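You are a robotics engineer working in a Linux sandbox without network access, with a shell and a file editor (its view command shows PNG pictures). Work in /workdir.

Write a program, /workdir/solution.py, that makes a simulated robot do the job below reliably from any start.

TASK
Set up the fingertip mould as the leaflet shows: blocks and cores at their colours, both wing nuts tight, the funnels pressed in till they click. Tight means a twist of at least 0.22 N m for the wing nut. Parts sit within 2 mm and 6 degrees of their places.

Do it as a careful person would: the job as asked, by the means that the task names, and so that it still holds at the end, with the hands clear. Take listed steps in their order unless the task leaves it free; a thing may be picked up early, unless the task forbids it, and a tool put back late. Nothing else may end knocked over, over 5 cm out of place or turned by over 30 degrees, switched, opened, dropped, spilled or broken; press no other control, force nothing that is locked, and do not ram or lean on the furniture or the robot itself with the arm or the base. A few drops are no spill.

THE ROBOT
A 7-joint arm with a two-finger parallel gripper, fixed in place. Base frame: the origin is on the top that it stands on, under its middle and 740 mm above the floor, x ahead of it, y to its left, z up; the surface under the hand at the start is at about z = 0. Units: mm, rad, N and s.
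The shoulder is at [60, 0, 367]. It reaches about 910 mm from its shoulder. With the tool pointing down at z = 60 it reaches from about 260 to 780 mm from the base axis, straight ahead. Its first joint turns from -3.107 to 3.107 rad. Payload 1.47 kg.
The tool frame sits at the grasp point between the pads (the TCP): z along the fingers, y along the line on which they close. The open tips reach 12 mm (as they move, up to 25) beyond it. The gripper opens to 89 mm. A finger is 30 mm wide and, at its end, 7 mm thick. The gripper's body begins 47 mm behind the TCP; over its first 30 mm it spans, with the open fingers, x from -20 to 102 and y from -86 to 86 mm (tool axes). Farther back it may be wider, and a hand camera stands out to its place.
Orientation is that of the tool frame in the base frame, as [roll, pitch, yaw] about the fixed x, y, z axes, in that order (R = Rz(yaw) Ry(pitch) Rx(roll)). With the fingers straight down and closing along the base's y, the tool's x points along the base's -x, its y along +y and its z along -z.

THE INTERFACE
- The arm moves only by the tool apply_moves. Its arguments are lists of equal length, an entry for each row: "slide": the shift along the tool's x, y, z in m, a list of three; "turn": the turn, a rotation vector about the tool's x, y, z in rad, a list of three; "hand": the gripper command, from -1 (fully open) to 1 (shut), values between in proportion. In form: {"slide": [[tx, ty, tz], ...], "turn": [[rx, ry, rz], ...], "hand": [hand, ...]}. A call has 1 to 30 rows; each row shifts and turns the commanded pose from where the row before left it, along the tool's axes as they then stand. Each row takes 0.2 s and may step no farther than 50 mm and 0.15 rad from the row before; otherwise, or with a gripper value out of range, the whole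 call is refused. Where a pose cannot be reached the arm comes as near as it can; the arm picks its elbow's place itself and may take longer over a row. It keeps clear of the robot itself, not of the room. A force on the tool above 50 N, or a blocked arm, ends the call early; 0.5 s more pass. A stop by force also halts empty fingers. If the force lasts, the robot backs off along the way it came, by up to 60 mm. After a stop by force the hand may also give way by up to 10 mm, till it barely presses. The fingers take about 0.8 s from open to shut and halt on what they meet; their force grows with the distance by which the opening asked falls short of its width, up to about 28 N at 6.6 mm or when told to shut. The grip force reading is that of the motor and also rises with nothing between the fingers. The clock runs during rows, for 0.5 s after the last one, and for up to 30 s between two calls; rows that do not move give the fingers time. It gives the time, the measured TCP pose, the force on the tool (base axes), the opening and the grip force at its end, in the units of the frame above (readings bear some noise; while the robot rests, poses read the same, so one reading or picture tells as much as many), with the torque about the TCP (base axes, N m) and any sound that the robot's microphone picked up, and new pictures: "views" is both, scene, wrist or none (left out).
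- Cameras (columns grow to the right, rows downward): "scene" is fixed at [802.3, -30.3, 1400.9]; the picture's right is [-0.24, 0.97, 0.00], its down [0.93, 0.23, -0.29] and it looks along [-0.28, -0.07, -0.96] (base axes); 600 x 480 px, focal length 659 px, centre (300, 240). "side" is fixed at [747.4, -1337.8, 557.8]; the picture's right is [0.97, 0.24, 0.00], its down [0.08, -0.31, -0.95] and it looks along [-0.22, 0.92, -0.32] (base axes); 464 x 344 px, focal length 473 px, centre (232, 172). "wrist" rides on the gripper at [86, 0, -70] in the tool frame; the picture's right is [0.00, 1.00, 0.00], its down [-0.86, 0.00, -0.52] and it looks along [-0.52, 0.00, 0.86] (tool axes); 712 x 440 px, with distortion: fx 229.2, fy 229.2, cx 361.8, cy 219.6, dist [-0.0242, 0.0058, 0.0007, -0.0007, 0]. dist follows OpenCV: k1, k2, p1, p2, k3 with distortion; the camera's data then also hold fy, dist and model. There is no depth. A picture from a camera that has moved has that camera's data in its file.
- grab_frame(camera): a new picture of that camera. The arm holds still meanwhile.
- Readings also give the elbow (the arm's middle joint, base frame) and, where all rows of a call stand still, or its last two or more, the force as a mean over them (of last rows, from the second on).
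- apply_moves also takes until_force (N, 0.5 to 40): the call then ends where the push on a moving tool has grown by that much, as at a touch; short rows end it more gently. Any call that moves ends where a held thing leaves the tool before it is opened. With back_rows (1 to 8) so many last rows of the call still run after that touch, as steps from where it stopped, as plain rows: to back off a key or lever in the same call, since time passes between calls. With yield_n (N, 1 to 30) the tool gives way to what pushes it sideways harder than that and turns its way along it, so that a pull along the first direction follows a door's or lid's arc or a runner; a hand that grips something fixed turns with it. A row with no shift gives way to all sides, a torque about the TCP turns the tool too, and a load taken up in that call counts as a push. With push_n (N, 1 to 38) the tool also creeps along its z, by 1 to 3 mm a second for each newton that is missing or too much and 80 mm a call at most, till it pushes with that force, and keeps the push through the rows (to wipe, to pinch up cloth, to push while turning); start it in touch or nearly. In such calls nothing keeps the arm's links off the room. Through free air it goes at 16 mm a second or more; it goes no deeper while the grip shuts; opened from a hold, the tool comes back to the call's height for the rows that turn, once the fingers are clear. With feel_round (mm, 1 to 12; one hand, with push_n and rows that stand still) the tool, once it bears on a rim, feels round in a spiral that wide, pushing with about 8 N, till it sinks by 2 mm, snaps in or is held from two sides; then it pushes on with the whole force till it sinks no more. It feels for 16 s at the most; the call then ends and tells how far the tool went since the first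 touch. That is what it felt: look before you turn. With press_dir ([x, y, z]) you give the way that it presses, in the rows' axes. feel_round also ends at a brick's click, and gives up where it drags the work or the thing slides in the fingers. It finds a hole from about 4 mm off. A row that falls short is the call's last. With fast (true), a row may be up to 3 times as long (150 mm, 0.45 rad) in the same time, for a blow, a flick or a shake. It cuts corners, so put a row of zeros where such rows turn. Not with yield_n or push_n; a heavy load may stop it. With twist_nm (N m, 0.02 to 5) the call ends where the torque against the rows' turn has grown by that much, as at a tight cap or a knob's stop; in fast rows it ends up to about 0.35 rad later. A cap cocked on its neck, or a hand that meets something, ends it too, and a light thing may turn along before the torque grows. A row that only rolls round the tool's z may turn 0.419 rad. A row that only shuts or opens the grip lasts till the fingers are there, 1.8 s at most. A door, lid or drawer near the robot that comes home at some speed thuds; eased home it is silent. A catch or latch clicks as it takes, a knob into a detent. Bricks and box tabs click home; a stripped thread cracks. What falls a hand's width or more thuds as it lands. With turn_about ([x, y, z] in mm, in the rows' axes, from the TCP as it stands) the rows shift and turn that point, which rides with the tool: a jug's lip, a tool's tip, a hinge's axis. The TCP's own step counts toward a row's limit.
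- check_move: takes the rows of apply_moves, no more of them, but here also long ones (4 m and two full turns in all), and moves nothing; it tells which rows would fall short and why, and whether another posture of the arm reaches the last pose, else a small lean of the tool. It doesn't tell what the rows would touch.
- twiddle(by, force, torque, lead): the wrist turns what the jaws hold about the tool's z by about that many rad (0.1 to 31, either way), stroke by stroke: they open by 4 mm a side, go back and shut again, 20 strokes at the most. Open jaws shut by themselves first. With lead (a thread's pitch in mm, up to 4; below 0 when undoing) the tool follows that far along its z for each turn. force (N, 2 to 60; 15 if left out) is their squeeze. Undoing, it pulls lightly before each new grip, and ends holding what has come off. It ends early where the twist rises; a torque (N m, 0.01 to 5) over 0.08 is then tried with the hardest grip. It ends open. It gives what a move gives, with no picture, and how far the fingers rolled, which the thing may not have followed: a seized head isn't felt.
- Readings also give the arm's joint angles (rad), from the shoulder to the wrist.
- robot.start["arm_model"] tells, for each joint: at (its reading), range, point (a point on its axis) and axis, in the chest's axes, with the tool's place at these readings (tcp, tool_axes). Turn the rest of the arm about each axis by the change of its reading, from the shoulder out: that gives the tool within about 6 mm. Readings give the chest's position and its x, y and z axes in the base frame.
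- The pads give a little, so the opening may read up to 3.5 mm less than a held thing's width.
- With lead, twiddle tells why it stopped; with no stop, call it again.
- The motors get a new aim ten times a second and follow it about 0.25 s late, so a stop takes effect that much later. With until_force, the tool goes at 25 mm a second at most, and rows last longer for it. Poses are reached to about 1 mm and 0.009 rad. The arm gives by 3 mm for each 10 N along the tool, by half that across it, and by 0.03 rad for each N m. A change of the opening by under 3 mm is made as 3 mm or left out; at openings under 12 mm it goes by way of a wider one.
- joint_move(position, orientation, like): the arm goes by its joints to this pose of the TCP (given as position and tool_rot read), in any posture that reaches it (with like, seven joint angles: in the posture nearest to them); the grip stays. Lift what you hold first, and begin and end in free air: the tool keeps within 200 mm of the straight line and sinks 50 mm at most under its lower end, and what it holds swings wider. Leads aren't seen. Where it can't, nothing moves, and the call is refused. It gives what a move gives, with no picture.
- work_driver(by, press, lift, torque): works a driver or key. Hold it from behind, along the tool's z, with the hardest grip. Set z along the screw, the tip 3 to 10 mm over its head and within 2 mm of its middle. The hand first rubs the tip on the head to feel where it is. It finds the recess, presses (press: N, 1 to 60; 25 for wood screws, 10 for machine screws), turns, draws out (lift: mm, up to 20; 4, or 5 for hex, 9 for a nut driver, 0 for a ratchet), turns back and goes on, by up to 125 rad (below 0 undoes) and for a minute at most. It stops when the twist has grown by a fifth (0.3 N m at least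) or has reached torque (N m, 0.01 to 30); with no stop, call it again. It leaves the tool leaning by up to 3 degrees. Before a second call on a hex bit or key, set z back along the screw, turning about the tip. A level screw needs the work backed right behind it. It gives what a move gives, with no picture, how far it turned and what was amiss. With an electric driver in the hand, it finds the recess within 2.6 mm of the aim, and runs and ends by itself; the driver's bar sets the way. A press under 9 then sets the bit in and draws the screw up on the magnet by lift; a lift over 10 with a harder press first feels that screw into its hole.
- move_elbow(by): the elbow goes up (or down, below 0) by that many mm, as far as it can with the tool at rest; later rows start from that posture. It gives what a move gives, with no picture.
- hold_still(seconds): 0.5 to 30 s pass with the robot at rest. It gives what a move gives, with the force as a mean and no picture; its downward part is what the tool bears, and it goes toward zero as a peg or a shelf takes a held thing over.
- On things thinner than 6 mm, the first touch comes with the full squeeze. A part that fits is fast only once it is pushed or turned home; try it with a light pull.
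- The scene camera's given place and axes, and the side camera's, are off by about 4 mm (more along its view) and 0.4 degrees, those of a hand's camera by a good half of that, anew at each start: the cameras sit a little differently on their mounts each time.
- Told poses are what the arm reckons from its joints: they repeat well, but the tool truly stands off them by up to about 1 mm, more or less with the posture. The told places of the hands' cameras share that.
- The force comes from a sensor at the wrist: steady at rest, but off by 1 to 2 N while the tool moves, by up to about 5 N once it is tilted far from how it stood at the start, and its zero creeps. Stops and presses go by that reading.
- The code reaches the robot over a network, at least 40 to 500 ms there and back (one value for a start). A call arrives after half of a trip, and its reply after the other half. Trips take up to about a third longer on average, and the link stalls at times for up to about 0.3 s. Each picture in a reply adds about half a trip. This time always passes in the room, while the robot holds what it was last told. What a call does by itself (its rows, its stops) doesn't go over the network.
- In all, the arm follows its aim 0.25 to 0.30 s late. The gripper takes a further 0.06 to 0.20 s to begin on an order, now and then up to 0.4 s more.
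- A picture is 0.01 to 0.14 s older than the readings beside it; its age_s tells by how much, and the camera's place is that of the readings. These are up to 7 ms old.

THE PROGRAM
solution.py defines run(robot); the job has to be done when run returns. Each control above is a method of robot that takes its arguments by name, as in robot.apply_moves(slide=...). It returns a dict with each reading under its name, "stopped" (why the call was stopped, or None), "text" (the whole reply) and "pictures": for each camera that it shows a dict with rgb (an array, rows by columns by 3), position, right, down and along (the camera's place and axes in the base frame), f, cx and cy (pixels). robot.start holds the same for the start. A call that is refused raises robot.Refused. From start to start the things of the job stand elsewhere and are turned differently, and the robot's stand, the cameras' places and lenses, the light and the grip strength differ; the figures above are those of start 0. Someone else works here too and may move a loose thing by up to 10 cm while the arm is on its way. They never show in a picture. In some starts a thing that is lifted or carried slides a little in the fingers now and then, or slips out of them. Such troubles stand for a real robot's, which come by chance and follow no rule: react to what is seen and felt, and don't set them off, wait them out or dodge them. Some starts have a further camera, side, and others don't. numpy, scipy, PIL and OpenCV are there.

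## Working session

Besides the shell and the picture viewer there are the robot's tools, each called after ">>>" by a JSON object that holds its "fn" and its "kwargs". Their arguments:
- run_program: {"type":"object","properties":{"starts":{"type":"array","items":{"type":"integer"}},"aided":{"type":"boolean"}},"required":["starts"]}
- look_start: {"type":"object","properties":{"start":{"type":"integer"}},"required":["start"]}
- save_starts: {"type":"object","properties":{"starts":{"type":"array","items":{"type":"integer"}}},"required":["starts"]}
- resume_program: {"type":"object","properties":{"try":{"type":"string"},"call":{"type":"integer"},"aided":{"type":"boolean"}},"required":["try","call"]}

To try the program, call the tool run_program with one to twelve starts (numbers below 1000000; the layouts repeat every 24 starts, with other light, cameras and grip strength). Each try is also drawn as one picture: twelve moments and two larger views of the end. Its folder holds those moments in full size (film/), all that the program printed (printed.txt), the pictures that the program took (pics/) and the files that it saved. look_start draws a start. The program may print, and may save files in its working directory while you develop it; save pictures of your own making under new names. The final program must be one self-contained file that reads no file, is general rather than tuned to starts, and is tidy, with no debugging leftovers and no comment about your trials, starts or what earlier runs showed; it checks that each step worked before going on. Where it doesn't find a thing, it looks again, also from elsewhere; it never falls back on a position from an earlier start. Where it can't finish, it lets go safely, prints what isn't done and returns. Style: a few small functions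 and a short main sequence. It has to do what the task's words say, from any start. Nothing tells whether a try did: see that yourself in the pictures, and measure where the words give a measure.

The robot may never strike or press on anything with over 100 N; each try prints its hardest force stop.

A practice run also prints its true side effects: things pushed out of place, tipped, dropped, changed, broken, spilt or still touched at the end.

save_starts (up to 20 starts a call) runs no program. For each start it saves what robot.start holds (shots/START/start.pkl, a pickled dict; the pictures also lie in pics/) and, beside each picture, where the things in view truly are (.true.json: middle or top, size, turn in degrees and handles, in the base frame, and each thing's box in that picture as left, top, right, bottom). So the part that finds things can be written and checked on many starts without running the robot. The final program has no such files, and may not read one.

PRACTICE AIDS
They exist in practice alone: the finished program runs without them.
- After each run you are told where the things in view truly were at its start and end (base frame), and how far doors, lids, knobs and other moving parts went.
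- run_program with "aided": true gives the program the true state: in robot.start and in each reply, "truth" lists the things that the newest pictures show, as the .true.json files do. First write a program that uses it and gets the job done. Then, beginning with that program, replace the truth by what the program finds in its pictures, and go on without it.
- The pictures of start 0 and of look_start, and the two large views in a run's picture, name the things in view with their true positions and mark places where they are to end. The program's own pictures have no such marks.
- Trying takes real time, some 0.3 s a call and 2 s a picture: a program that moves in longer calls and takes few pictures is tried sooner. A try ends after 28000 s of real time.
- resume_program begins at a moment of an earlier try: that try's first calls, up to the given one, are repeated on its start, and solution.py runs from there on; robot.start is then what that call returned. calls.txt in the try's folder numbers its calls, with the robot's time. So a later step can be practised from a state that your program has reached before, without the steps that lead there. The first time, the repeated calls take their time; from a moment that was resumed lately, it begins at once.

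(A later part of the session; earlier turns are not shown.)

```bash
cd /workdir/dev; cat src/1_* src/2_*
```

```text
"""Set up the fingertip mould: blocks, core plate, cores, keeper bar, wing nuts, funnels.

Lengths are in mm, angles in rad, poses are 4 x 4 matrices. The mould's frame has its origin on
the table under the middle pocket, x along the pockets and y towards the leaflet.
"""
from dataclasses import dataclass, replace
from itertools import product

import cv2
import numpy as np
from scipy.spatial import ConvexHull, cKDTree
from scipy.spatial.transform import Rotation

PI = np.pi
DEG = PI / 180
X, Y, Z = np.eye(3)


class Trouble(Exception):
    """A step did not work out."""


# ---------------------------------------------------------------------------------- geometry

def shift(x=0.0, y=0.0, z=0.0):
    pose = np.eye(4)
    pose[:3, 3] = x, y, z
    return pose


def turn(rotvec):
    pose = np.eye(4)
    pose[:3, :3] = cv2.Rodrigues(np.asarray(rotvec, float))[0]
    return pose


def inverse(pose):
    return np.linalg.inv(pose)


def carry(pose, points):
    return np.asarray(points, float) @ pose[:3, :3].T + pose[:3, 3]


def nudge(pose, twist):
    """The pose shifted and turned about its own origin, in the base's axes."""
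    moved = turn(twist[3:]) @ pose
    moved[:3, 3] = pose[:3, 3] + twist[:3]
    return moved


def offset(start, end):
    """The twist that nudges start to end."""
    rotvec = Rotation.from_matrix(end[:3, :3] @ start[:3, :3].T).as_rotvec()
    return np.concatenate([end[:3, 3] - start[:3, 3], rotvec])


def norm(vectors):
    return np.linalg.norm(vectors, axis=-1)


def unit(vectors):
    return vectors / (norm(vectors)[..., None] + 1e-12)


def wrap(angle):
    return (angle + PI) % (2 * PI) - PI


def heading(vector):
    return np.arctan2(vector[1], vector[0])


def box(xs, ys, zs):
    return np.array(list(product(xs, ys, zs)), float)


def ring(radius, z, x=0.0, y=0.0, corners=20):
    angles = np.arange(corners) * 2 * PI / corners
    return np.column_stack([x + radius * np.cos(angles), y + radius * np.sin(angles), np.full(corners, z)])


def lathe(profile, x=0.0, y=0.0, corners=20):
    return np.vstack([ring(radius, z, x, y, corners) for radius, z in profile])


def oblong(length, width, z, x=0.0, y=0.0, radius=0.0):
    """The outline of a level rectangle with rounded corners, anticlockwise."""
    arc = np.linspace(0, PI / 2, 4) if radius else [0]
    return np.array([[x + sx * (length / 2 - radius) + radius * np.cos(a + k * PI / 2),
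                      y + sy * (width / 2 - radius) + radius * np.sin(a + k * PI / 2), z]
                     for k, (sx, sy) in enumerate([(1, 1), (-1, 1), (-1, -1), (1, -1)]) for a in arc])


def slab(length, width, zs, x=0.0, y=0.0, radius=0.0):
    return np.vstack([oblong(length, width, z, x, y, radius) for z in zs])


class Shape:
    """A body made of convex solids, with the rims of its holes as further edges, and maybe a dark mouth on top."""

    def __init__(self, solids, rims=(), spacing=3.0, mouth=None):
        self.solids, self.mouth = solids, mouth
        self.corners = np.vstack(solids)
        self.middle = (self.corners.min(0) + self.corners.max(0)) / 2
        self.boxes = np.array([[solid.min(0), solid.max(0)] for solid in solids])
        self.radius = norm(self.corners - self.middle).max()
        self.planes, edges, normals, cloud = [], [], [], []
        for solid in solids:
            hull = ConvexHull(solid)
            self.planes.append(np.unique(hull.equations.round(5), axis=0))
            for face, (triangle, neighbours) in enumerate(zip(hull.simplices, hull.neighbors)):
                cloud.append(self.fill(solid[triangle], spacing))
                for k, other in enumerate(neighbours):
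                    pair = hull.equations[[face, other], :3]
                    if other > face and pair[0] @ pair[1] < 0.9999:
                        edges.append(solid[np.delete(triangle, k)])
                        normals.append(pair)
        for rim in rims:
            normal = unit(np.cross(rim[1] - rim[0], rim[2] - rim[1]))
            edges.extend(np.stack([rim, np.roll(rim, -1, 0)], 1))
            normals.extend([[normal, normal]] * len(rim))
        self.edges, self.normals = np.array(edges), np.array(normals)
        cloud = np.vstack([self.corners] + cloud)
        self.cloud = cloud[np.unique(np.round(cloud / spacing), axis=0, return_index=True)[1]]

    @staticmethod
    def fill(triangle, spacing):
        """Points spread over a triangle."""
        count = int(norm(triangle - np.roll(triangle, 1, 0)).max() / spacing) + 1
        a, b = (index / count for index in np.triu_indices(count + 1))
        return np.column_stack([a, b - a, 1 - b]) @ triangle

    def hides(self, points, eye):
        """Which of the points this body hides from the eye (all in its own frame)."""
        hidden = np.zeros(len(points), bool)
        near = norm(np.cross(unit(points - eye), self.middle - eye)) < self.radius
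        for planes in self.planes if near.any() else ():
            height = points[near] @ planes[:, :3].T + planes[:, 3] + 0.15
            slope = (eye - points[near]) @ planes[:, :3].T + 1e-9
            crossing = -height / slope
            hidden[near] |= np.where(slope < 0, crossing, 0).max(1) < np.where(slope > 0, crossing, 1).min(1)
        return hidden
# ------------------------------------------------------------------------------------ things

COLOURS = ("red", "yellow", "blue")
STATIONS = (-60.0, 0.0, 60.0)
STUDS = (-108.0, 108.0)
STUD_Y, FUNNEL_Y, STUD_TOP = -7.0, 14.0, 88.0
WING = [(6.5, 3), (15.6, 7.2), (19.6, 15.8), (18.7, 20), (16.3, 21.8), (11, 21.3), (6.5, 11.5)]

MOULD = Shape([slab(279.4, 89.4, (0, 8)), slab(184, 68, (8, 24))]
              + [lathe([(3.9, 8), (3.9, STUD_TOP - 1), (3, STUD_TOP)], x, STUD_Y, 12) for x in STUDS],
              [oblong(45.2, 51, 24, x) for x in STATIONS])
LABEL = Shape([box((-21, 21), (-46, -33), (7, 23))], spacing=50)
BLOCKS = [Shape([slab(43.9, 49.9, (1.3, 36), radius=1)], [oblong(width, 39.3, 36, radius=5)]) for width in (19.3, 23.3, 27.3)]
PLATE = Shape([slab(244, 54, (0, 8), radius=6)],
              [ring(4.3, 8, x, STUD_Y) for x in STUDS] + [ring(4.85, 8, x, FUNNEL_Y) for x in STATIONS]
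              + [oblong(14.5, 8.4, 8, x, STUD_Y) for x in STATIONS])
CORE = Shape([slab(29.6, 17.5, (30.3, 41.7)), slab(12.8, 6.9, (0.3, 30.3))])
BAR = Shape([slab(239.4, 17.8, (0, 10), radius=3)], [ring(4.3, 10, x) for x in STUDS])
NUT = Shape([lathe([(8.3, 0), (8.3, 11)])]
            + [np.array([[side * x, y, z] for x, z in WING for y in (-1.5, 1.5)]) for side in (-1, 1)], spacing=3)
FUNNEL = Shape([lathe([(4.8, 0), (4.8, 7)]), lathe([(8, 7), (8, 32)]), lathe([(8, 32), (13.5, 41), (13.5, 57)])],
               mouth=ring(12, 57))


def bolts(radius, zs, xs, ys=(0,)):
    return [lathe([(radius, z) for z in zs], x, y, 8) for x, y in product(xs, ys)]


MOULD_BOLTS = Shape(bolts(4.3, (8, 12), (-131, 131), (-36, 36)))
CORE_RACK = Shape([slab(170, 26, (3, 26)), slab(194, 26, (0, 3))] + bolts(3.3, (3, 6), (-91, 91)),
                  [oblong(16, 10, 26, x) for x in (-62, 0, 62)])
FUNNEL_RACK = Shape([slab(150, 26, (3, 14)), slab(174, 26, (0, 3))] + bolts(3.3, (3, 6), (-81, 81)),
                    [ring(6, 14, x) for x in (-58, 0, 58)])
PLATE_RESTS, BAR_RESTS = (Shape([slab(10, width, (0, 12), x) for x in (-75, 75)] + [slab(140, 16, (0, 3))]
                                + bolts(3.3, (3, 6), (-30, 30))) for width in (50, 30))
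BOARD = Shape([np.array([[x, y, z] for x in (-210, 210) for y, z in ((-97, 5), (-96, 4), (52, 264), (53, 263))])])
EASEL = Shape([np.array([[x, y, z] for x in (-212, 212) for y, z in ((-100, 0), (50, 268), (100, 268), (100, 0))])], spacing=10)
BEHIND_EASEL = Shape([box((-280, 280), (100, 420), (0, 268))], spacing=30)
STAND = Shape([box((-137, 137), (-132, 212), (68, 101))], spacing=8)
PEDESTAL = Shape([lathe([(118, 0), (118, 68)])], spacing=10)
COLUMN = Shape([lathe([(60, 100), (60, 400)], 60)], spacing=20)
POLE = Shape([lathe([(35, 100), (35, 1000)], -100, 170, 8)], spacing=25)


def resting(shape, *attitudes):
    """Poses of a shape on the table; an attitude is a tilt about x and y, a range of headings and a height."""
    poses = []
    for tilt_x, tilt_y, headings, height in attitudes:
        pose = turn([tilt_x * DEG, tilt_y * DEG, 0]) @ shift(*-shape.middle)
        pose = shift(z=height - carry(pose, shape.corners)[:, 2].min()) @ pose
        poses += [turn(Z * yaw * DEG) @ pose for yaw in range(0, headings, 3 if shape.radius > 100 else 10)]
    return poses


@dataclass
class Pinch:
    """A way to hold a part: the closing direction, the width, and the patch that the pads should cover."""
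    axis: np.ndarray
    up: np.ndarray
    width: float
    patch: np.ndarray
    enough: float
    cost: float


def pinch(axis, width, across, heights, enough, middle=0.0, cost=0.0):
    up = Y if axis[2] else Z
    patch = [a * np.cross(axis, up) + h * up + middle * axis for a in np.linspace(*across, 9) for h in np.linspace(*heights, 9)]
    return Pinch(axis, up, width, np.array(patch), enough, cost)


@dataclass
class Kind:
    """What parts of one sort share.

    turns is the number of headings in which such a part looks the same, rests are the poses in which it
    lies on the table, stages the tilts (each with a cost) in which it is best put down for a regrasp and
    those of second choice, and drops the heights above its seat at which it may be let go.
    """
    name: str
    shape: Shape
    turns: int
    rests: list
    pinches: list
    stages: list
    drops: tuple = (0,)


BLOCK_KINDS = {colour: Kind(
    "block", shape, 2, resting(shape, (0, 0, 180, 1.3), (90, 0, 360, 0), (0, 90, 360, 0), (180, 0, 180, 0)),
    [pinch(Y, 50, (-21, 21), (2, 36), 0.3), pinch(X, 44, (-24, 24), (2, 36), 0.28), pinch(Z, 36, (-20, 20), (-23, 23), 0.3, 18)],
    [{(0, 0): 0}, {(90, 0): 0, (0, 90): 0}], (0, 6)) for colour, shape in zip(COLOURS, BLOCKS)}
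PLATE_KIND = Kind(
    "core plate", PLATE, 1, resting(PLATE, (0, 0, 360, 12), (0, 0, 360, 0)),
    [pinch(Y, 54, (x - 30, x + 30), (0, 8), 0.45, cost=abs(x) / 12) for x in (0, -25, 25)], [{(0, 0): 0}])
BAR_KIND = Kind(
    "keeper bar", BAR, 2, resting(BAR, (0, 0, 180, 12), (0, 0, 180, 0), (90, 0, 180, 0)),
    [pinch(Y, 18, (x - 30, x + 30), (0, 10), 0.3, cost=abs(x) / 12) for x in (0, -25, 25)], [{(0, 0): 0}])
CORE_KIND = Kind(
    "core", CORE, 2, resting(CORE, (0, 0, 180, 0.3), (180, 0, 180, 0), (80, 0, 360, 0), (0, 75, 360, 0)),
    [pinch(Y, 18, (-15, 15), (30, 42), 0.5), pinch(X, 30, (-9, 9), (30, 42), 0.6),
     pinch(X, 13, (-3.5, 3.5), (2, 28), 0.6, cost=1), pinch(Y, 7, (-6.5, 6.5), (2, 28), 0.6, cost=1)],
    [{(80, 0): 0, (0, 75): 0}], (0, 6, 12, 17))
NUT_KIND = Kind(
    "wing nut", NUT, 2, resting(NUT, (0, 0, 180, 0), (90, 0, 360, 0), (180, 0, 180, 0)),
    [pinch(X, 39.2, (-1.5, 1.5), (14, 19), 1.0), pinch(Z, 21.8, (-6, 6), (-1.5, 1.5), 0.9, 10.9, cost=2)],
    [{(0, 0): 0, (15, 0): 0.4, (25, 0): 1.2}, {(90, 0): 0}])
FUNNEL_KIND = Kind(
    "funnel", FUNNEL, 12, resting(FUNNEL, (60, 0, 360, 0), (81, 0, 360, 0), (102, 0, 360, 0), (0, 0, 1, 0), (180, 0, 1, 0)),
    [pinch(axis, 27, (-1, 1), (41, 57), 0.9) for axis in ring(1, 0, corners=24)[:12]]
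    + [pinch(axis, 16, (-1, 1), (10, 28), 0.8, cost=1) for axis in ring(1, 0, corners=24)[[0, 1, -1]]]
    + [pinch(Z, 57, (-2, 2), (0, 4), 0.8, 28.5, cost=2)], [{(81, 0): 0}])


@dataclass(eq=False)
class Thing:
    name: str
    shape: Shape
    pose: np.ndarray = None
    colour: str = None
    kind: Kind = None
    homes: tuple = ()
    tried: tuple = ()
    placed: bool = False

    @property
    def middle(self):
        return carry(self.pose, self.shape.middle)

    @property
    def cloud(self):
        return carry(self.pose, self.shape.cloud)

    def at(self, pose):
        return replace(self, pose=pose)

    def hides(self, points, eye):
        local = inverse(self.pose)
        return self.shape.hides(carry(local, points), carry(local, eye))


def new_part(kind, colour):
    return Thing(f"{colour} {kind.name}" if kind.name in ("block", "core") else kind.name, kind.shape, None, colour, kind)
```

```bash
cd /workdir/dev; cat src/3_*
```

```text
# ------------------------------------------------------------------------------------ vision

FINE_REACH = 4


def camera_pose(picture):
    pose = shift(*picture["position"])
    pose[:3, :3] = Rotation.from_matrix(np.column_stack([picture["right"], picture["down"], picture["along"]])).as_matrix()
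    return pose


class View:
    """One picture with its camera, which sits on a carrier in the pose given by mount."""

    def __init__(self, picture, carrier, mount, hand=()):
        self.rgb, self.carrier, self.mount = np.asarray(picture["rgb"], np.float32), carrier, mount
        self.focal = np.array([picture["f"], picture.get("fy", picture["f"])])
        self.centre = np.array([picture["cx"], picture["cy"]]) - 0.5
        self.distortion = np.asarray(picture.get("dist", np.zeros(5)), float)
        self.size = np.array(self.rgb.shape[1::-1])
        self.hand = list(hand)
        self.masks = self.classify(np.log(cv2.GaussianBlur(self.rgb, (0, 0), 0.6) + 4))

    def classify(self, log):
        """A mask for each colour, judged against the table's colour, the commonest warm one in reach."""
        spots = np.array([[x, y, 0] for x in range(150, 800, 12) for y in range(-650, 500, 12)], float)
        spots = sample(log, self.project(spots[self.sees(spots)])[None])[0] if self.sees(spots).any() else log[::9, ::9]
        spots = spots.reshape(-1, 3)
        warmth = spots[:, 0] - spots[:, 2]
        spots, warmth = spots[spots[:, 1] > 4.2], warmth[spots[:, 1] > 4.2]
        levels = np.arange(-0.1, 0.7, 0.01)
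        usual = levels[np.argmax((abs(warmth - levels[:, None]) < 0.04).sum(1) * (levels + 0.15) ** 2)]
        red, green, blue = np.moveaxis(log - np.median(spots[np.argsort(abs(warmth - usual))[:len(spots) // 8 + 1]], 0), 2, 0)
        light, cool = (red + green + blue) / 3, blue - red
        masks = {"red": (red - green > 0.5) & (green - blue < 0.3), "yellow": green - blue > 0.25,
                 "blue": (cool > 0.75) & (blue > -1.9), "black": (light < -0.75) & (abs(cool - 0.3) < 0.45),
                 "cream": (cool > 0.085) & (cool < 0.195 + 0.11 * light) & (light > -0.6),
                 "grey": (cool > 0.13) & (cool < 0.55) & (light > -0.8),
                 "table": (abs(red - green) < 0.1) & (abs(cool) < 0.13)}
        return {colour: mask.astype(np.float32) for colour, mask in masks.items()}

    @property
    def pose(self):
        return self.carrier @ self.mount

    @property
    def eye(self):
        return self.pose[:3, 3]

    def project(self, points):
        local = carry(inverse(self.pose), points)
        x, y = np.moveaxis(np.clip(local[..., :2] / np.maximum(local[..., 2:], 1), -2.5, 2.5), -1, 0)
        k1, k2, p1, p2, k3 = self.distortion
        r2 = x * x + y * y
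        scale = 1 + r2 * (k1 + r2 * (k2 + r2 * k3))
        return np.stack([x * scale + 2 * p1 * x * y + p2 * (r2 + 2 * x * x),
                         y * scale + 2 * p2 * x * y + p1 * (r2 + 2 * y * y)], -1) * self.focal + self.centre

    def ray(self, pixel):
        point = ((np.asarray(pixel, float) - self.centre) / self.focal).reshape(1, 1, 2)
        return self.pose[:3, :3] @ np.append(cv2.undistortPoints(point, np.eye(3), self.distortion), 1)

    def ground(self, pixel, height):
        """Where the pixel's ray meets a level plane."""
        ray = self.ray(pixel)
        return self.eye + ray * (height - self.eye[2]) / min(ray[2], -1e-6)

    def sees(self, points, things=()):
        """Which of the points are in the picture and hidden neither by the hand nor by the things."""
        pixels = self.project(points)
        seen = ((pixels > 4) & (pixels < self.size - 5)).all(1) & (carry(inverse(self.pose), points)[:, 2] > 20)
        for thing in [*self.hand, *things]:
            seen[seen] = ~thing.hides(points[seen], self.eye)
        return seen


def sample(image, pixels):
    pixels = np.asarray(pixels, np.float32)
    return cv2.remap(image, pixels[..., 0], pixels[..., 1], cv2.INTER_CUBIC, borderMode=cv2.BORDER_REPLICATE)


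def outline(view, thing, others=()):
    """Points on the thing's edges in view: places, pixels, outward pixel normals, and which are contour."""
    shape, eye = thing.shape, carry(inverse(thing.pose), view.eye)
    facing = np.einsum("ekj,ej->ek", shape.normals, eye - shape.edges[:, 0]) > 0
    bend = (shape.normals[:, 0] * shape.normals[:, 1]).sum(1)
    contour = facing[:, 0] != facing[:, 1]
    use = contour | (facing.all(1) & ((bend > 0.99995) | (bend < 0.3)))
    ends = carry(thing.pose, shape.edges[use])
    pixels = view.project(ends)
    counts = np.clip(np.round(norm(pixels[:, 0] - pixels[:, 1]) / 2.5), 1, 60).astype(int)
    edge = np.repeat(np.arange(len(ends)), counts)
    along = (np.arange(len(edge)) - (np.cumsum(counts) - counts)[edge] + 0.5) / counts[edge]
    direction = ends[edge, 1] - ends[edge, 0]
    points = ends[edge, 0] + along[:, None] * direction
    seen = view.sees(points, [thing, *others])
    points, direction, edge = points[seen], direction[seen], edge[seen]
    pixels = view.project(points)
    normals = unit(view.project(points + 1e-3 * direction) - pixels) @ np.array([[0, 1], [-1, 0]])
    outward = view.project(points + 0.1 * shape.normals[use][edge].sum(1) @ thing.pose[:3, :3].T) - pixels
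    normals *= np.where((normals * outward).sum(1) < 0, -1, 1)[:, None]
    return points, pixels, normals, contour[use][edge]


def find_edges(view, pixels, normals, reach, colour, contour):
    """How far along each normal the picture has an edge, and how clear that edge is (0 to 1)."""
    steps = np.arange(-np.ceil(reach) - 1, np.ceil(reach) + 1.1, 0.5)
    lines = pixels[:, None] + steps[:, None] * normals[:, None]
    sideways = (normals @ np.array([[0, 1], [-1, 0]]))[:, None]
    profile = sum(sample(view.rgb, lines + k * sideways) for k in (-1, 0, 1)) / 3
    change = profile[:, 2:] - profile[:, :-2]
    slope = norm(2 * change - change.mean(2, keepdims=True))
    before, here, after, steps = slope[:, :-2], slope[:, 1:-1], slope[:, 2:], steps[2:-2]
    likeness = np.ones(here.shape)
    if colour:
        inside, outside = (sample(view.masks[colour], lines[:, 2:-2] + k * normals[:, None]).clip(0, 1) for k in (-1.5, 2.5))
        likeness = 0.15 + 0.85 * np.where(contour[:, None], inside * (1 - 0.5 * outside), np.maximum(inside, outside))
    merit = ((here >= before) & (here > after)) * np.sqrt(here) * likeness * np.exp(-(steps / reach) ** 2)
    best = np.arange(len(pixels)), merit.argmax(1)
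    fine = 0.25 * (before - after)[best] / np.minimum((before - 2 * here + after)[best], -1e-6)
    return steps[best[1]] + np.clip(fine, -0.5, 0.5), np.clip((here[best] - 4) / 12, 0, 1) * likeness[best] * (merit[best] > 0)


def find_drift(view, pixels, normals, reach):
    """The common shift of the pixels, up to reach, that brings most of them onto edges of the picture."""
    steps = np.arange(-reach, reach + 0.5)
    drifts = np.array(list(product(steps, steps)))
    spots, normals = pixels[::1 + len(pixels) // 150, None] + drifts, normals[::1 + len(pixels) // 150, None]
    change = norm(sample(view.rgb, spots + normals) - sample(view.rgb, spots - normals))
    return drifts[(np.tanh(change / 50).mean(0) * (1 - 0.1 * (norm(drifts) / reach) ** 2)).argmax()]


def edge_equations(view, thing, others, reach, frame):
    """Pixel misfits of the edges, their weights, and their slopes by the thing's and the camera's twist."""
    points, pixels, normals, contour = outline(view, thing, others)
    if len(points) == 0:
        return np.zeros(0), np.zeros(0), np.zeros((0, 12))
    drift = find_drift(view, pixels, normals, reach) if reach > FINE_REACH else np.zeros(2)
    misfit, weight = find_edges(view, pixels + drift, normals, min(reach, FINE_REACH), thing.colour, contour)
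    misfit += normals @ drift
    local = carry(inverse(view.pose), points)
    scaled = normals * view.focal / local[:, 2:]
    in_camera = np.column_stack([scaled, -(scaled * local[:, :2]).sum(1) / local[:, 2]])
    in_frame = in_camera @ view.pose[:3, :3].T @ frame[:3, :3]
    return misfit, weight, np.hstack([in_frame, np.cross(carry(inverse(frame), points), in_frame),
                                      -in_camera, -np.cross(local, in_camera)])


def fit(thing, views, spread, others=(), reaches=(8, 4, 3, 2, 1.5), frame=None, camera_spread=np.zeros(6)):
    """Move the thing till its edges match the pictures; tell the share of its edges that then do.

    spread holds how far its pose may be off along and about the axes of the frame (the base's axes
    through its middle, if none is given). With a camera_spread the views' common camera mount is adjusted too.
    """
    frame, scale = shift(*thing.middle) if frame is None else frame, np.concatenate([spread, camera_spread])
    start, mount, state, moved = inverse(frame) @ thing.pose, views[0].mount.copy(), np.zeros(12), frame
    for reach in reaches:
        misfit, weight, slopes = map(np.concatenate, zip(*[edge_equations(v, thing, others, reach, moved) for v in views]))
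        slopes, step = slopes * scale, np.zeros(12)
        for noise in np.linspace(reach, min(reach, FINE_REACH), 5):
            trust = weight / (1 + ((misfit - slopes @ step) / (noise / 4)) ** 2) / (0.5 * noise) ** 2
            step = np.linalg.solve(slopes.T * trust @ slopes + np.eye(12), slopes.T * trust @ misfit - state)
        state += step
        moved = frame @ nudge(np.eye(4), (scale * state)[:6])
        thing.pose = moved @ start
        if camera_spread.any():
            views[0].mount[:] = mount @ nudge(np.eye(4), (scale * state)[6:])
    return float(np.mean(weight * (abs(misfit - slopes @ step) < 0.8))) if len(misfit) > 15 else 0.0


def evidence(view, spots, colour, things):
    """For a grid of spots: 1 where the view shows the colour, -1 where it shows another, 0 where it cannot tell."""
    def at_height(height):
        return view.eye + rays * (height - view.eye[2]) / rays[:, 2:]

    value, rays = 2 * sample(view.masks[colour], view.project(spots)).clip(0, 1).ravel() - 1, spots.reshape(-1, 3) - view.eye
    value *= view.sees(at_height(0), [thing for thing in things if thing.colour == "any"])
    for thing in things:
        if thing.colour == colour:
            behind = thing.hides(at_height(0), view.eye)
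            value[behind] *= ~view.sees(at_height(thing.cloud[:, 2].max())[behind], things)
    value[value < 0] *= 0.3 + 0.7 * view.sees(at_height(max(0, spots[0, 0, 2] - 20))[value < 0], things)
    return value.reshape(spots.shape[:2])


def level_grid(centre, half_x, half_y, cell, height=12.0):
    """A level grid of spots, by default at the usual height of parts on the table."""
    xs, ys = (middle + cell * np.arange(-(half // cell), half // cell + 1) for middle, half in zip(centre, (half_x, half_y)))
    return np.stack(np.meshgrid(xs, ys, [height]), -1)[:, :, 0]


def blobs(part, views, things, spots):
    """The spots of a grid where the views agree on a patch of the part's colour, each after its merit, the best first."""
    cell = norm(spots[0, 0] - spots[0, 1])
    plans = np.array([evidence(view, spots, part.colour, things) for view in views])
    weights = np.array([norm(spots - view.eye) ** -2 for view in views]) * 400 ** 2
    plan = ((plans * weights).sum(0) / ((abs(plans) * weights).sum(0) + 0.3)).astype(np.float32)
    size = np.ptp(part.shape.corners, axis=0).prod() ** (1 / 3) / cell
    sharp, narrow, wide = (cv2.GaussianBlur(plan, (0, 0), blur) for blur in (1, 0.25 * size, 1.2 * size))
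    merit = narrow - 0.7 * wide
    peaks = (merit == cv2.dilate(merit, np.ones((7, 7)))) & (merit > 0.1) & (sharp > -0.3) & (wide < 0.1) & (norm(spots) < 960)
    return sorted(zip(merit[peaks], spots[peaks]), key=lambda blob: -blob[0])


def silhouette(thing, eye, spots):
    """A template on the grid: positive where the eye sees the thing, negative just around it."""
    def shadow(*solids):
        mask = np.zeros(spots.shape[:2], np.uint8)
        for solid in solids:
            rays = carry(thing.pose, solid) - eye
            flat = (eye + rays * (spots[0, 0, 2] - eye[2]) / rays[:, 2:] - spots[0, 0])[:, :2] / norm(spots[0, 0] - spots[0, 1])
            cv2.fillConvexPoly(mask, cv2.convexHull(np.round(flat * 16).astype(np.int32)), 255, cv2.LINE_AA, 4)
        return np.maximum(0, mask.astype(np.float32) / 128 - 1)

    inner = shadow(*thing.shape.solids)
    around = cv2.dilate(inner, np.ones((5, 5))) - inner
    if thing.shape.mouth is not None and thing.pose[:3, 2] @ (eye - thing.middle) > 0:
        inner *= 1 - shadow(thing.shape.mouth)
    return 0.65 * inner / (inner.sum() + 1) - 0.35 * around / (around.sum() + 1)


def match(part, poses, views, things, spot, count=5):
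    """Those of the poses, moved to near a spot, whose silhouettes suit the views best."""
    radius = part.shape.radius
    cell, half, slack = min(3.0, radius / 15), radius + 15, 0.3 * radius + 15 if radius < 100 else radius
    spots, window = (level_grid(spot, size, size, cell, spot[2]) for size in (half + slack, half))
    plans = cv2.merge([evidence(view, spots, part.colour, things) for view in views])
    found = []
    for pose in poses:
        there = part.at(shift(*spot[:2]) @ pose)
        merits = cv2.matchTemplate(plans, cv2.merge([silhouette(there, view.eye, window) for view in views]), cv2.TM_CCORR)
        _, merit, _, (i, j) = cv2.minMaxLoc(merits)
        found.append((merit / len(views), shift(*(spots[j, i] - window[0, 0])) @ there.pose))
    best = []
    for merit, pose in sorted(found, key=lambda guess: -guess[0]):
        if len(best) < count and all(norm(offset(pose, other)[3:]) > 19 * DEG for _, other in best):
            best.append((merit, pose))
    return [pose for merit, pose in best if merit > max(0.3, best[0][0] - 0.12)]


def views_of(spot, views, things, count=4):
    """The nearest of the views that look down on a spot with nothing large in the way."""
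    around = spot + ring(14, 0, corners=6)
    costs = [norm(spot - view.eye) / (view.sees(around, things).mean() ** 2 + 1e-9) for view in views]
    return [views[i] for i in np.argsort(costs) if costs[i] < 900 and unit(views[i].eye - spot)[2] > 0.45][:count]


def lay_flat(part, things):
    """If the part lies very nearly as at rest, or roughly so with nothing to lean on, take it to lie just so; tell if it does."""
    level_roll(part)
    cloud = part.cloud
    leeway = 3 if all(box_distances(carry(inverse(thing.pose), cloud), thing.shape.boxes).min() > 3 for thing in things) else 1
    for rest in [home for home in part.homes if norm(offset(home, part.pose)[:2]) < 4] + part.kind.rests:
        up, height = part.pose[:3, :3] @ rest[2, :3], carry(rest, part.shape.middle)[2]
        if up[2] > np.cos(leeway * (1.3 / part.shape.radius + 0.003)) and -5 < part.middle[2] - height < 2.2 * leeway:
            part.pose = shift(*part.middle[:2], height) @ turn(np.cross(up, Z)) @ shift(*-part.middle) @ part.pose
            return True
    return False


def level_roll(part):
    """Turn a lying round part about its own axis till its x is level."""
    if part.kind.turns > 2 and abs(part.pose[2, 2]) < 0.9:
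        part.pose = part.pose @ turn(Z * np.arctan2(-part.pose[2, 0], part.pose[2, 1]))


def appraise(part, pose, views, things):
    """Refine a guess of a part's pose; give its rank among guesses, its merit by edges and silhouettes, and the pose."""
    there = part.at(pose)
    merit = fit(there, views, [5, 5, 3, 0.12, 0.12, 0.12], things, (4, 3, 2, 2, 1.5, 1.5))
    if lay_flat(there, things):
        fit(there, views, [1.5, 1.5, 0, 0, 0, 0.03], things, (2, 1.5))
    half, cell = part.shape.radius + 15, min(3.0, part.shape.radius / 15)
    spots = level_grid(there.middle, half, half, cell, there.middle[2])
    merit += np.mean([(evidence(view, spots, part.colour, things) * silhouette(there, view.eye, spots)).sum() for view in views])
    merit *= all(norm(there.middle - thing.middle) > 12 for thing in things if thing.kind is part.kind)
    edges, unhidden = (sum(len(outline(view, there, others)[0]) for view in views) for others in (things, ()))
    merit *= min(1, 3 * edges / (unhidden + 1))
    return merit + 0.35 * np.log(edges + 1), merit, there.pose


def tumbled(part, views, things, spots):
    """Guesses for a part that lies on other things: in any attitude, at the height where the views agree best."""
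    peaks = [blob for height in range(0, 101, 8) for blob in blobs(part, views, things, spots + Z * height)[:1]]
    if not peaks:
        return []
    spot = max(peaks, key=lambda blob: blob[0])[1]
    poses = [shift(z=spot[2]) @ turn(rotvec) @ shift(*-part.shape.middle) for rotvec in Rotation.random(1500, 0).as_rotvec()]
    return match(part, poses, views, things, spot, 8)


def locate(part, views, things, spots, anyhow=False):
    """The pose of a part that is where last known, in its rack or on the grid of spots (at rest, or anyhow); or None."""
    screens, found = [thing for thing in things if thing.shape.radius > 150], [(0, 0, None)]
    for guess in part.homes if part.pose is None else [part.pose]:
        near = views_of(part.at(guess).middle, views, screens)
        found += [appraise(part, guess, near, things)] if near else []
    for _, spot in blobs(part, views, things, spots)[:4]:
        near = views_of(spot, views, screens)
        if near:
            found += [appraise(part, pose, near, things) for pose in match(part, part.kind.rests, near, things, spot)]
        if any(merit > 1.4 for _, merit, _ in found):
            break
    if anyhow and all(merit < 1.15 for _, merit, _ in found):
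        found += [appraise(part, pose, views, things) for pose in tumbled(part, views, things, spots)]
    return max(found, key=lambda guess: guess[0] * (guess[1] > 0.85))[2]
```

```bash
cd /workdir/dev; cat src/4_* src/5_*
```

```text
# -------------------------------------------------------------------------------- kinematics

UPPER_ARM, FOREARM, WRIST = np.array([52.5, 0, 293]), np.array([-77.5, 0, 342.5]), np.array([-76, 0, 247])
FULL_WIDTH, CAMERA = 88.9, np.array([86.0, 0, -70])


def spin(axis, angles):
    """Rotation matrices about y (axis 1) or z (axis 2) for an array of angles."""
    i, j = (2, 0) if axis == 1 else (0, 1)
    matrices = np.zeros(np.shape(angles) + (3, 3))
    matrices[..., axis, axis] = 1
    matrices[..., i, i] = matrices[..., j, j] = np.cos(angles)
    matrices[..., j, i] = np.sin(angles)
    matrices[..., i, j] = -matrices[..., j, i]
    return matrices


class Kinematics:
    def __init__(self, start):
        self.shoulder = np.add(start["chest position"], start["arm_model"]["point"][1])
        self.low, self.high = np.array(start["arm_model"]["range"]).T
        self.refused = []

    def forward(self, joints):
        """Elbow, wrist and tool pose for joint angles (one set or many)."""
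        q = np.moveaxis(np.asarray(joints, float), -1, 0)
        upper = spin(2, q[0]) @ spin(1, q[1]) @ spin(2, q[2])
        fore = upper @ spin(1, q[3])
        last = fore @ spin(2, q[4]) @ spin(1, q[5])
        elbow = self.shoulder + upper @ UPPER_ARM
        wrist = elbow + fore @ FOREARM
        tool = np.tile(np.eye(4), q[0].shape + (1, 1))
        tool[..., :3, :3], tool[..., :3, 3] = last @ spin(2, q[6] + PI), wrist + last @ WRIST
        return elbow, wrist, tool

    def postures(self, tool, rolls=np.linspace(-3.0, 3.0, 61)):
        """All sets of joint angles that reach the pose with one of these angles of the last joint."""
        q7, branch = np.tile(rolls, 2), np.repeat([1, -1], len(rolls))
        last = tool[:3, :3] @ spin(2, -q7 - PI)
        line = tool[:3, 3] - last @ WRIST - self.shoulder
        a, b = norm(UPPER_ARM), norm(FOREARM)
        bend = (norm(line) ** 2 - a * a - b * b) / (2 * a * b)
        q4 = np.arccos(np.clip(bend, -1, 1)) + np.arcsin(UPPER_ARM[0] / a) - np.arcsin(FOREARM[0] / b)
        own_line, own_axis = unit(UPPER_ARM + spin(1, q4) @ FOREARM), spin(1, q4)[:, :, 2]
        line = unit(line)
        x, _, z = np.einsum("nij,ni->jn", last, line)
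        cone = (own_line * own_axis).sum(1) / np.hypot(x, z)
        q6 = wrap(np.arctan2(-x, z) + branch * np.arccos(np.clip(cone, -1, 1)))
        fifth = last @ spin(1, -q6)

        def triad(along, axis):
            normal = unit(np.cross(axis, along))
            return np.stack([along, normal, np.cross(along, normal)], -1)

        upper = triad(line, fifth[:, :, 2]) @ triad(own_line, own_axis).swapaxes(1, 2)
        roll = (upper @ spin(1, q4)).swapaxes(1, 2) @ fifth
        joints = np.column_stack([np.arctan2(upper[:, 1, 2], upper[:, 0, 2]), np.arccos(np.clip(upper[:, 2, 2], -1, 1)),
                                  np.arctan2(upper[:, 2, 1], -upper[:, 2, 0]), q4,
                                  np.arctan2(roll[:, 1, 0], roll[:, 0, 0]), q6, q7])
        joints = joints[(abs(bend) < 1) & (abs(cone) < 1)]
        mirrored = joints * [1, -1, 1, 1, 1, 1, 1]
        mirrored[:, [0, 2]] = wrap(mirrored[:, [0, 2]] + PI)
        joints = np.vstack([joints, mirrored])
        return joints[(self.slack(joints) > 0.02).all(1)]

    def slack(self, joints):
        """How far each joint is from its ends; the elbow's end is where the forearm comes near the shoulder."""
        slack = np.minimum(joints - self.low, self.high - joints)
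        fold = np.interp(joints[..., 2], [0.5, 1.0, 1.6, 2.3], [3.05, 2.82, 2.75, 2.68]) - joints[..., 3]
        for refused in self.refused:
            fold = np.minimum(fold, norm((joints - refused)[..., 1:]) - 0.1)
        slack[..., 3] = np.minimum(slack[..., 3], fold)
        return slack

    def raised(self, joints, height):
        """The posture nearest to this one in which the tool is moved straight up to that height, if it is lower."""
        tool = self.forward(joints)[2]
        postures = self.postures(shift(z=max(0, height - tool[2, 3])) @ tool, joints[6] + np.linspace(-0.4, 0.4, 17))
        return min(postures, key=lambda posture: norm(posture - joints), default=joints)

    def strain(self, joints):
        """How awkward postures are: near the joints' ends, stretched out, or with a low or twisted elbow."""
        _, q2, q3, q4, q5, _, _ = np.moveaxis(joints, -1, 0)
        return ((np.maximum(0, 1 - self.slack(joints) / 0.3) ** 2).sum(-1) + 1.5 * np.maximum(0, 1 - (q4 - 0.4) / 0.45) ** 2
                + 0.4 * q3 ** 2 + 0.15 * q5 ** 2 + 0.3 * np.maximum(0, -q2) ** 2)


def fingertip(width):
    """How far the fingers reach beyond the TCP at this opening."""
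    return np.sqrt(55 ** 2 - (width / 2 - 9) ** 2) - 30.04


def hand_boxes(width):
    """The hand as boxes (lowest corner, highest corner) in the tool's frame; the fingers' ends come first."""
    y, z = width / 2, fingertip(width)
    side = np.array([[[-15, y, z - 12], [15, y + 8, z]],
                     [[-15, y, z - 38], [15, y + 12, z - 12]],
                     [[-12, y, z - 52], [12, y + 24, z - 38]],
                     [[-18, 0, -100], [18, y + 40, z - 52]]])
    other_side = side.copy()
    other_side[:, :, 1] = -side[:, ::-1, 1]
    body = [[[-20, -50, -77], [20, 50, -47]], [[-38, -56, -150], [38, 56, -77]], [[20, -24, -105], [103, 24, -58]]]
    return np.concatenate([np.stack([side, other_side], 1).reshape(-1, 2, 3), body])


def box_distances(points, boxes):
    """For each box, how far the nearest of the points is from it (below 0: inside)."""
    if len(points) == 0:
        return np.full(len(boxes), np.inf)
    outside = np.maximum(boxes[:, :1] - points, points - boxes[:, 1:])
    return (norm(np.maximum(outside, 0)) + np.minimum(outside.max(2), 0)).min(1)


class Space:
    """The free space between the table and some things (from a height on), for the arm with its hand and load."""

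    def __init__(self, kinematics, things, load=None, height=-10.0):
        self.kinematics, self.load = kinematics, load
        self.points = np.vstack([thing.cloud[thing.cloud[:, 2] > height] for thing in things])
        self.tree = cKDTree(self.points)

    def near(self, place, radius):
        return self.points[norm(self.points - place) < radius]

    def posture(self, tools, start=None):
        """The cost of the best posture in which the arm can go through these poses, and its joints at the last."""
        joints, costs = None, 0.0
        for tool in tools:
            postures = self.kinematics.postures(tool)
            if len(postures) == 0:
                return np.inf, None
            room = self.arm_room(postures)
            strain = self.kinematics.strain(postures) + np.where(room > 0, np.maximum(0, 1 - room / 35) ** 2 * 2, np.inf)
            if joints is not None:
                steps = norm(postures[:, None] - joints)
                strain = strain + (costs + np.where(steps < 0.9, steps ** 2, np.inf)).min(1)
            joints, costs = postures, strain
        if start is not None:
            costs = costs + 0.1 * len(tools) * norm(joints - start)
        return costs.min() / len(tools), joints[costs.argmin()] if costs.min() < np.inf else None

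    def gaps(self, tool, boxes):
        """For each of the boxes in the tool's frame, the distance to the nearest thing (exact up to 30)."""
        local = carry(inverse(tool), self.points)
        near = ((local > boxes[:, 0].min(0) - 30) & (local < boxes[:, 1].max(0) + 30)).all(1)
        return box_distances(local[near], boxes)

    @staticmethod
    def heights(tool, boxes):
        return tool[2, 3] + np.minimum(*np.moveaxis(boxes * tool[2, :3], 1, 0)).sum(1)

    def arm_room(self, joints):
        """How far the arm's links keep from the things and the table, for one posture or many."""
        elbow, wrist, tool = self.kinematics.forward(joints)
        flange = tool[..., :3, 3] - 175 * tool[..., :3, 2]
        head = tool[..., :3, 3] - 240 * tool[..., :3, 2]
        balls = np.stack([0.7 * elbow + 0.3 * self.kinematics.shoulder, elbow, 0.67 * elbow + 0.33 * wrist,
                          0.33 * elbow + 0.67 * wrist, wrist, head, flange], -2)
        return (np.minimum(self.tree.query(balls)[0], balls[..., 2]) - [70, 80, 70, 70, 72, 58, 48]).min(-1)

    def hand_room(self, tool, width):
        """The least clearance of the hand and its load in this pose."""
        bodies = [(tool, hand_boxes(width))] + ([(tool @ self.load.pose, self.load.shape.boxes)] if self.load else [])
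        return min(min(self.gaps(pose, boxes).min(), self.heights(pose, boxes).min()) for pose, boxes in bodies)

    def room(self, joints, width):
        """The least clearance of arm, hand and load in this posture."""
        return min(self.arm_room(joints) + 10, self.hand_room(self.kinematics.forward(joints)[2], width),
                   23 + 300 * self.kinematics.slack(joints)[3])

    def route(self, start, goal, width, margin=22.0):
        """Postures between which the joints can turn evenly from start to goal, or None."""
        ends = [(end, min(margin, self.room(end, width) - 3)) for end in (start, goal)]
        if ends[1][1] < -2:
            return None

        def free(a, b):
            steps = np.linspace(a, b, int(abs(b - a)[:6].max() / 0.035 + abs(b - a)[6] / 0.15) + 3)[1:-1]
            order = np.argsort(np.arange(len(steps)) * 0.618 % 1)
            return all(self.room(q, width) > min([margin] + [room + 40 * abs(q - end).max() for end, room in ends])
                       for q in steps[order])

        if free(start, goal):
            return [goal]
        for height in (70, 100, 130, 170, 220):
            path = [start, self.kinematics.raised(start, height), self.kinematics.raised(goal, height), goal]
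            if all(free(a, b) for a, b in zip(path, path[1:])):
                return self.shorten(path, free)
        random, trees = np.random.default_rng(0), [[[start]], [[goal]]]
        for attempt in range(300):
            spread = 0.15 + attempt / 300
            via = start + (goal - start) * random.uniform() + random.normal(0, spread, 7) * [1, 1, 1, 1, 0.5, 1, 0.5]
            via = np.clip(via - [0, 0.15, 0, 0.15, 0, 0, 0], self.kinematics.low + 0.1, self.kinematics.high - 0.1)
            if self.room(via, width) < margin:
                continue
            paths = [min(tree, key=lambda path: norm(path[-1] - via)) for tree in trees]
            joined = [free(path[-1], via) for path in paths]
            if all(joined):
                return self.shorten(paths[0] + [via] + paths[1][::-1], free)
            for tree, path, ok in zip(trees, paths, joined):
                tree += [path + [via]] * ok
        return None

    @staticmethod
    def shorten(path, free):
        short, i = [], 0
        while i < len(path) - 1:
            i = next(j for j in range(len(path) - 1, i, -1) if j == i + 1 or free(path[i], path[j]))
            short.append(path[i])
        return short
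# --------------------------------------------------------------------------------------- arm

class Arm:
    """The robot's controls, the pose that it is told to hold (aim), and what its last reply told."""

    def __init__(self, robot):
        self.robot, self.kinematics = robot, Kinematics(robot.start)
        self.load_width, self.snaps = None, 0
        self.read(robot.start)
        self.aim, self.hand = self.pose, -1.0
        self.mount = inverse(self.pose) @ camera_pose(robot.start["pictures"]["wrist"])

    def read(self, reply):
        self.reply, self.width = reply, reply["grip_width"]
        self.snaps += any(sound in str(reply.get("heard")) for sound in ("snap", "click"))
        self.joints, self.force = np.array(reply["joint angles"]), np.array(reply.get("mean force", reply["force"]))
        self.pose = shift(*reply["position"])
        self.pose[:3, :3] = Rotation.from_euler("xyz", reply["tool_rot"]).as_matrix()
        if self.load_width and (self.width < self.load_width - 4.5 or "left the tool" in reply["text"]):
            self.aim, self.load_width = self.pose, None
            raise Trouble("the part slipped out of the fingers")
        return reply["stopped"]

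    def send(self, slides, turns, **options):
        """Run rows, evened out to the steps that the robot keeps; tell why it stopped short, if it did."""
        slides, turns = (np.diff(np.cumsum(rows, 0).round(digits), axis=0, prepend=0) for rows, digits in ((slides, 1), (turns, 3)))
        return self.read(self.robot.apply_moves(slide=(slides / 1000).tolist(), turn=turns.tolist(),
                                                hand=[self.hand] * len(slides), **options))

    def move(self, target, step=30.0, angle=0.12, **options):
        """Go straight to a pose."""
        start, twist = self.aim, offset(self.aim, target)
        count = int(max(norm(twist[:3]) / step, norm(twist[3:]) / angle)) + 1
        rows = [twist.reshape(2, 3) @ nudge(start, twist * k / count)[:3, :3] / count for k in range(count)]
        self.aim = target
        for i in range(0, count, 30):
            if self.send(*np.stack(rows[i:i + 30], 1), **options):
                weights = twist * [1, 1, 1, 2500, 2500, 2500]
                self.aim = nudge(start, twist * (offset(start, self.pose) @ weights) / (twist @ weights + 1e-9))
                break
        if "now the measured one" in self.reply["text"] or norm(offset(self.aim, self.pose) * [1, 1, 1, 100, 100, 100]) > 8:
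            self.aim = self.pose
        return self.reply["stopped"]

    def roll(self, angle, step, torque):
        """Turn the hand about its own axis, but no farther than till it meets that torque."""
        count = int(abs(angle) / step) + 1
        stopped = self.send(np.zeros((count, 3)), [Z * angle / count] * count, twist_nm=torque)
        self.aim = self.pose if stopped else self.aim @ turn(Z * angle)
        return stopped

    def stay(self, rows=1, **options):
        stopped = self.send(np.zeros((rows, 3)), np.zeros((rows, 3)), **options)
        if stopped:
            self.aim = self.pose
        return stopped

    def open_to(self, width):
        self.hand, self.load_width = float(np.clip(1 - 2 * width / FULL_WIDTH, -1, 1)), None
        self.stay()

    def hop(self, joints):
        """Go by the joints to this posture; tell whether the robot would."""
        tool = self.kinematics.forward(joints)[2]
        angles = Rotation.from_matrix(tool[:3, :3]).as_euler("xyz")
        try:
            stopped = self.read(self.robot.joint_move(position=tool[:3, 3].tolist(), orientation=angles.tolist(),
                                                      like=joints.tolist()))
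        except self.robot.Refused:
            return False
        self.aim = self.pose if stopped else tool
        if stopped:
            raise Trouble(f"the arm was stopped on its way ({stopped})")
        return True

    def swing(self, joints, splits=3):
        """Turn the joints evenly to this posture, in hops over which the tool goes nearly straight."""
        places = self.kinematics.forward(np.linspace(self.joints, joints, 9))[2][:, :3, 3]
        if (norm(places - np.linspace(places[0], places[-1], 9)).max() > 130
                or places[:, 2].min() < min(places[[0, -1], 2]) - 30):
            return self.swing((self.joints + joints) / 2, splits) and self.swing(joints, splits)
        if self.hop(joints):
            return True
        if splits == 0:
            self.kinematics.refused.append(joints)
            return False
        return self.swing((self.joints + joints) / 2, splits - 1) and self.swing(joints, splits - 1)

    def travel(self, joints, space):
        """Go to this posture on a free way; tell whether the arm got there."""
        route = space.route(self.joints, joints, self.width)
        return route is not None and all(self.swing(via) for via in route)

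    def look(self):
        """A picture from the hand's camera."""
        self.stay(views="wrist")
        boxes = hand_boxes(self.width)[:-2]
        hand = Thing("hand", Shape([box(*(limits + [[-1], [1]]).T) for limits in boxes], spacing=99), self.pose)
        return View(self.reply["pictures"]["wrist"], self.pose, self.mount, [hand])

    def overview(self):
        """A picture from the fixed camera above the table."""
        picture = self.robot.grab_frame(camera="scene")["pictures"]["scene"]
        return View(picture, np.eye(4), camera_pose(picture))
```

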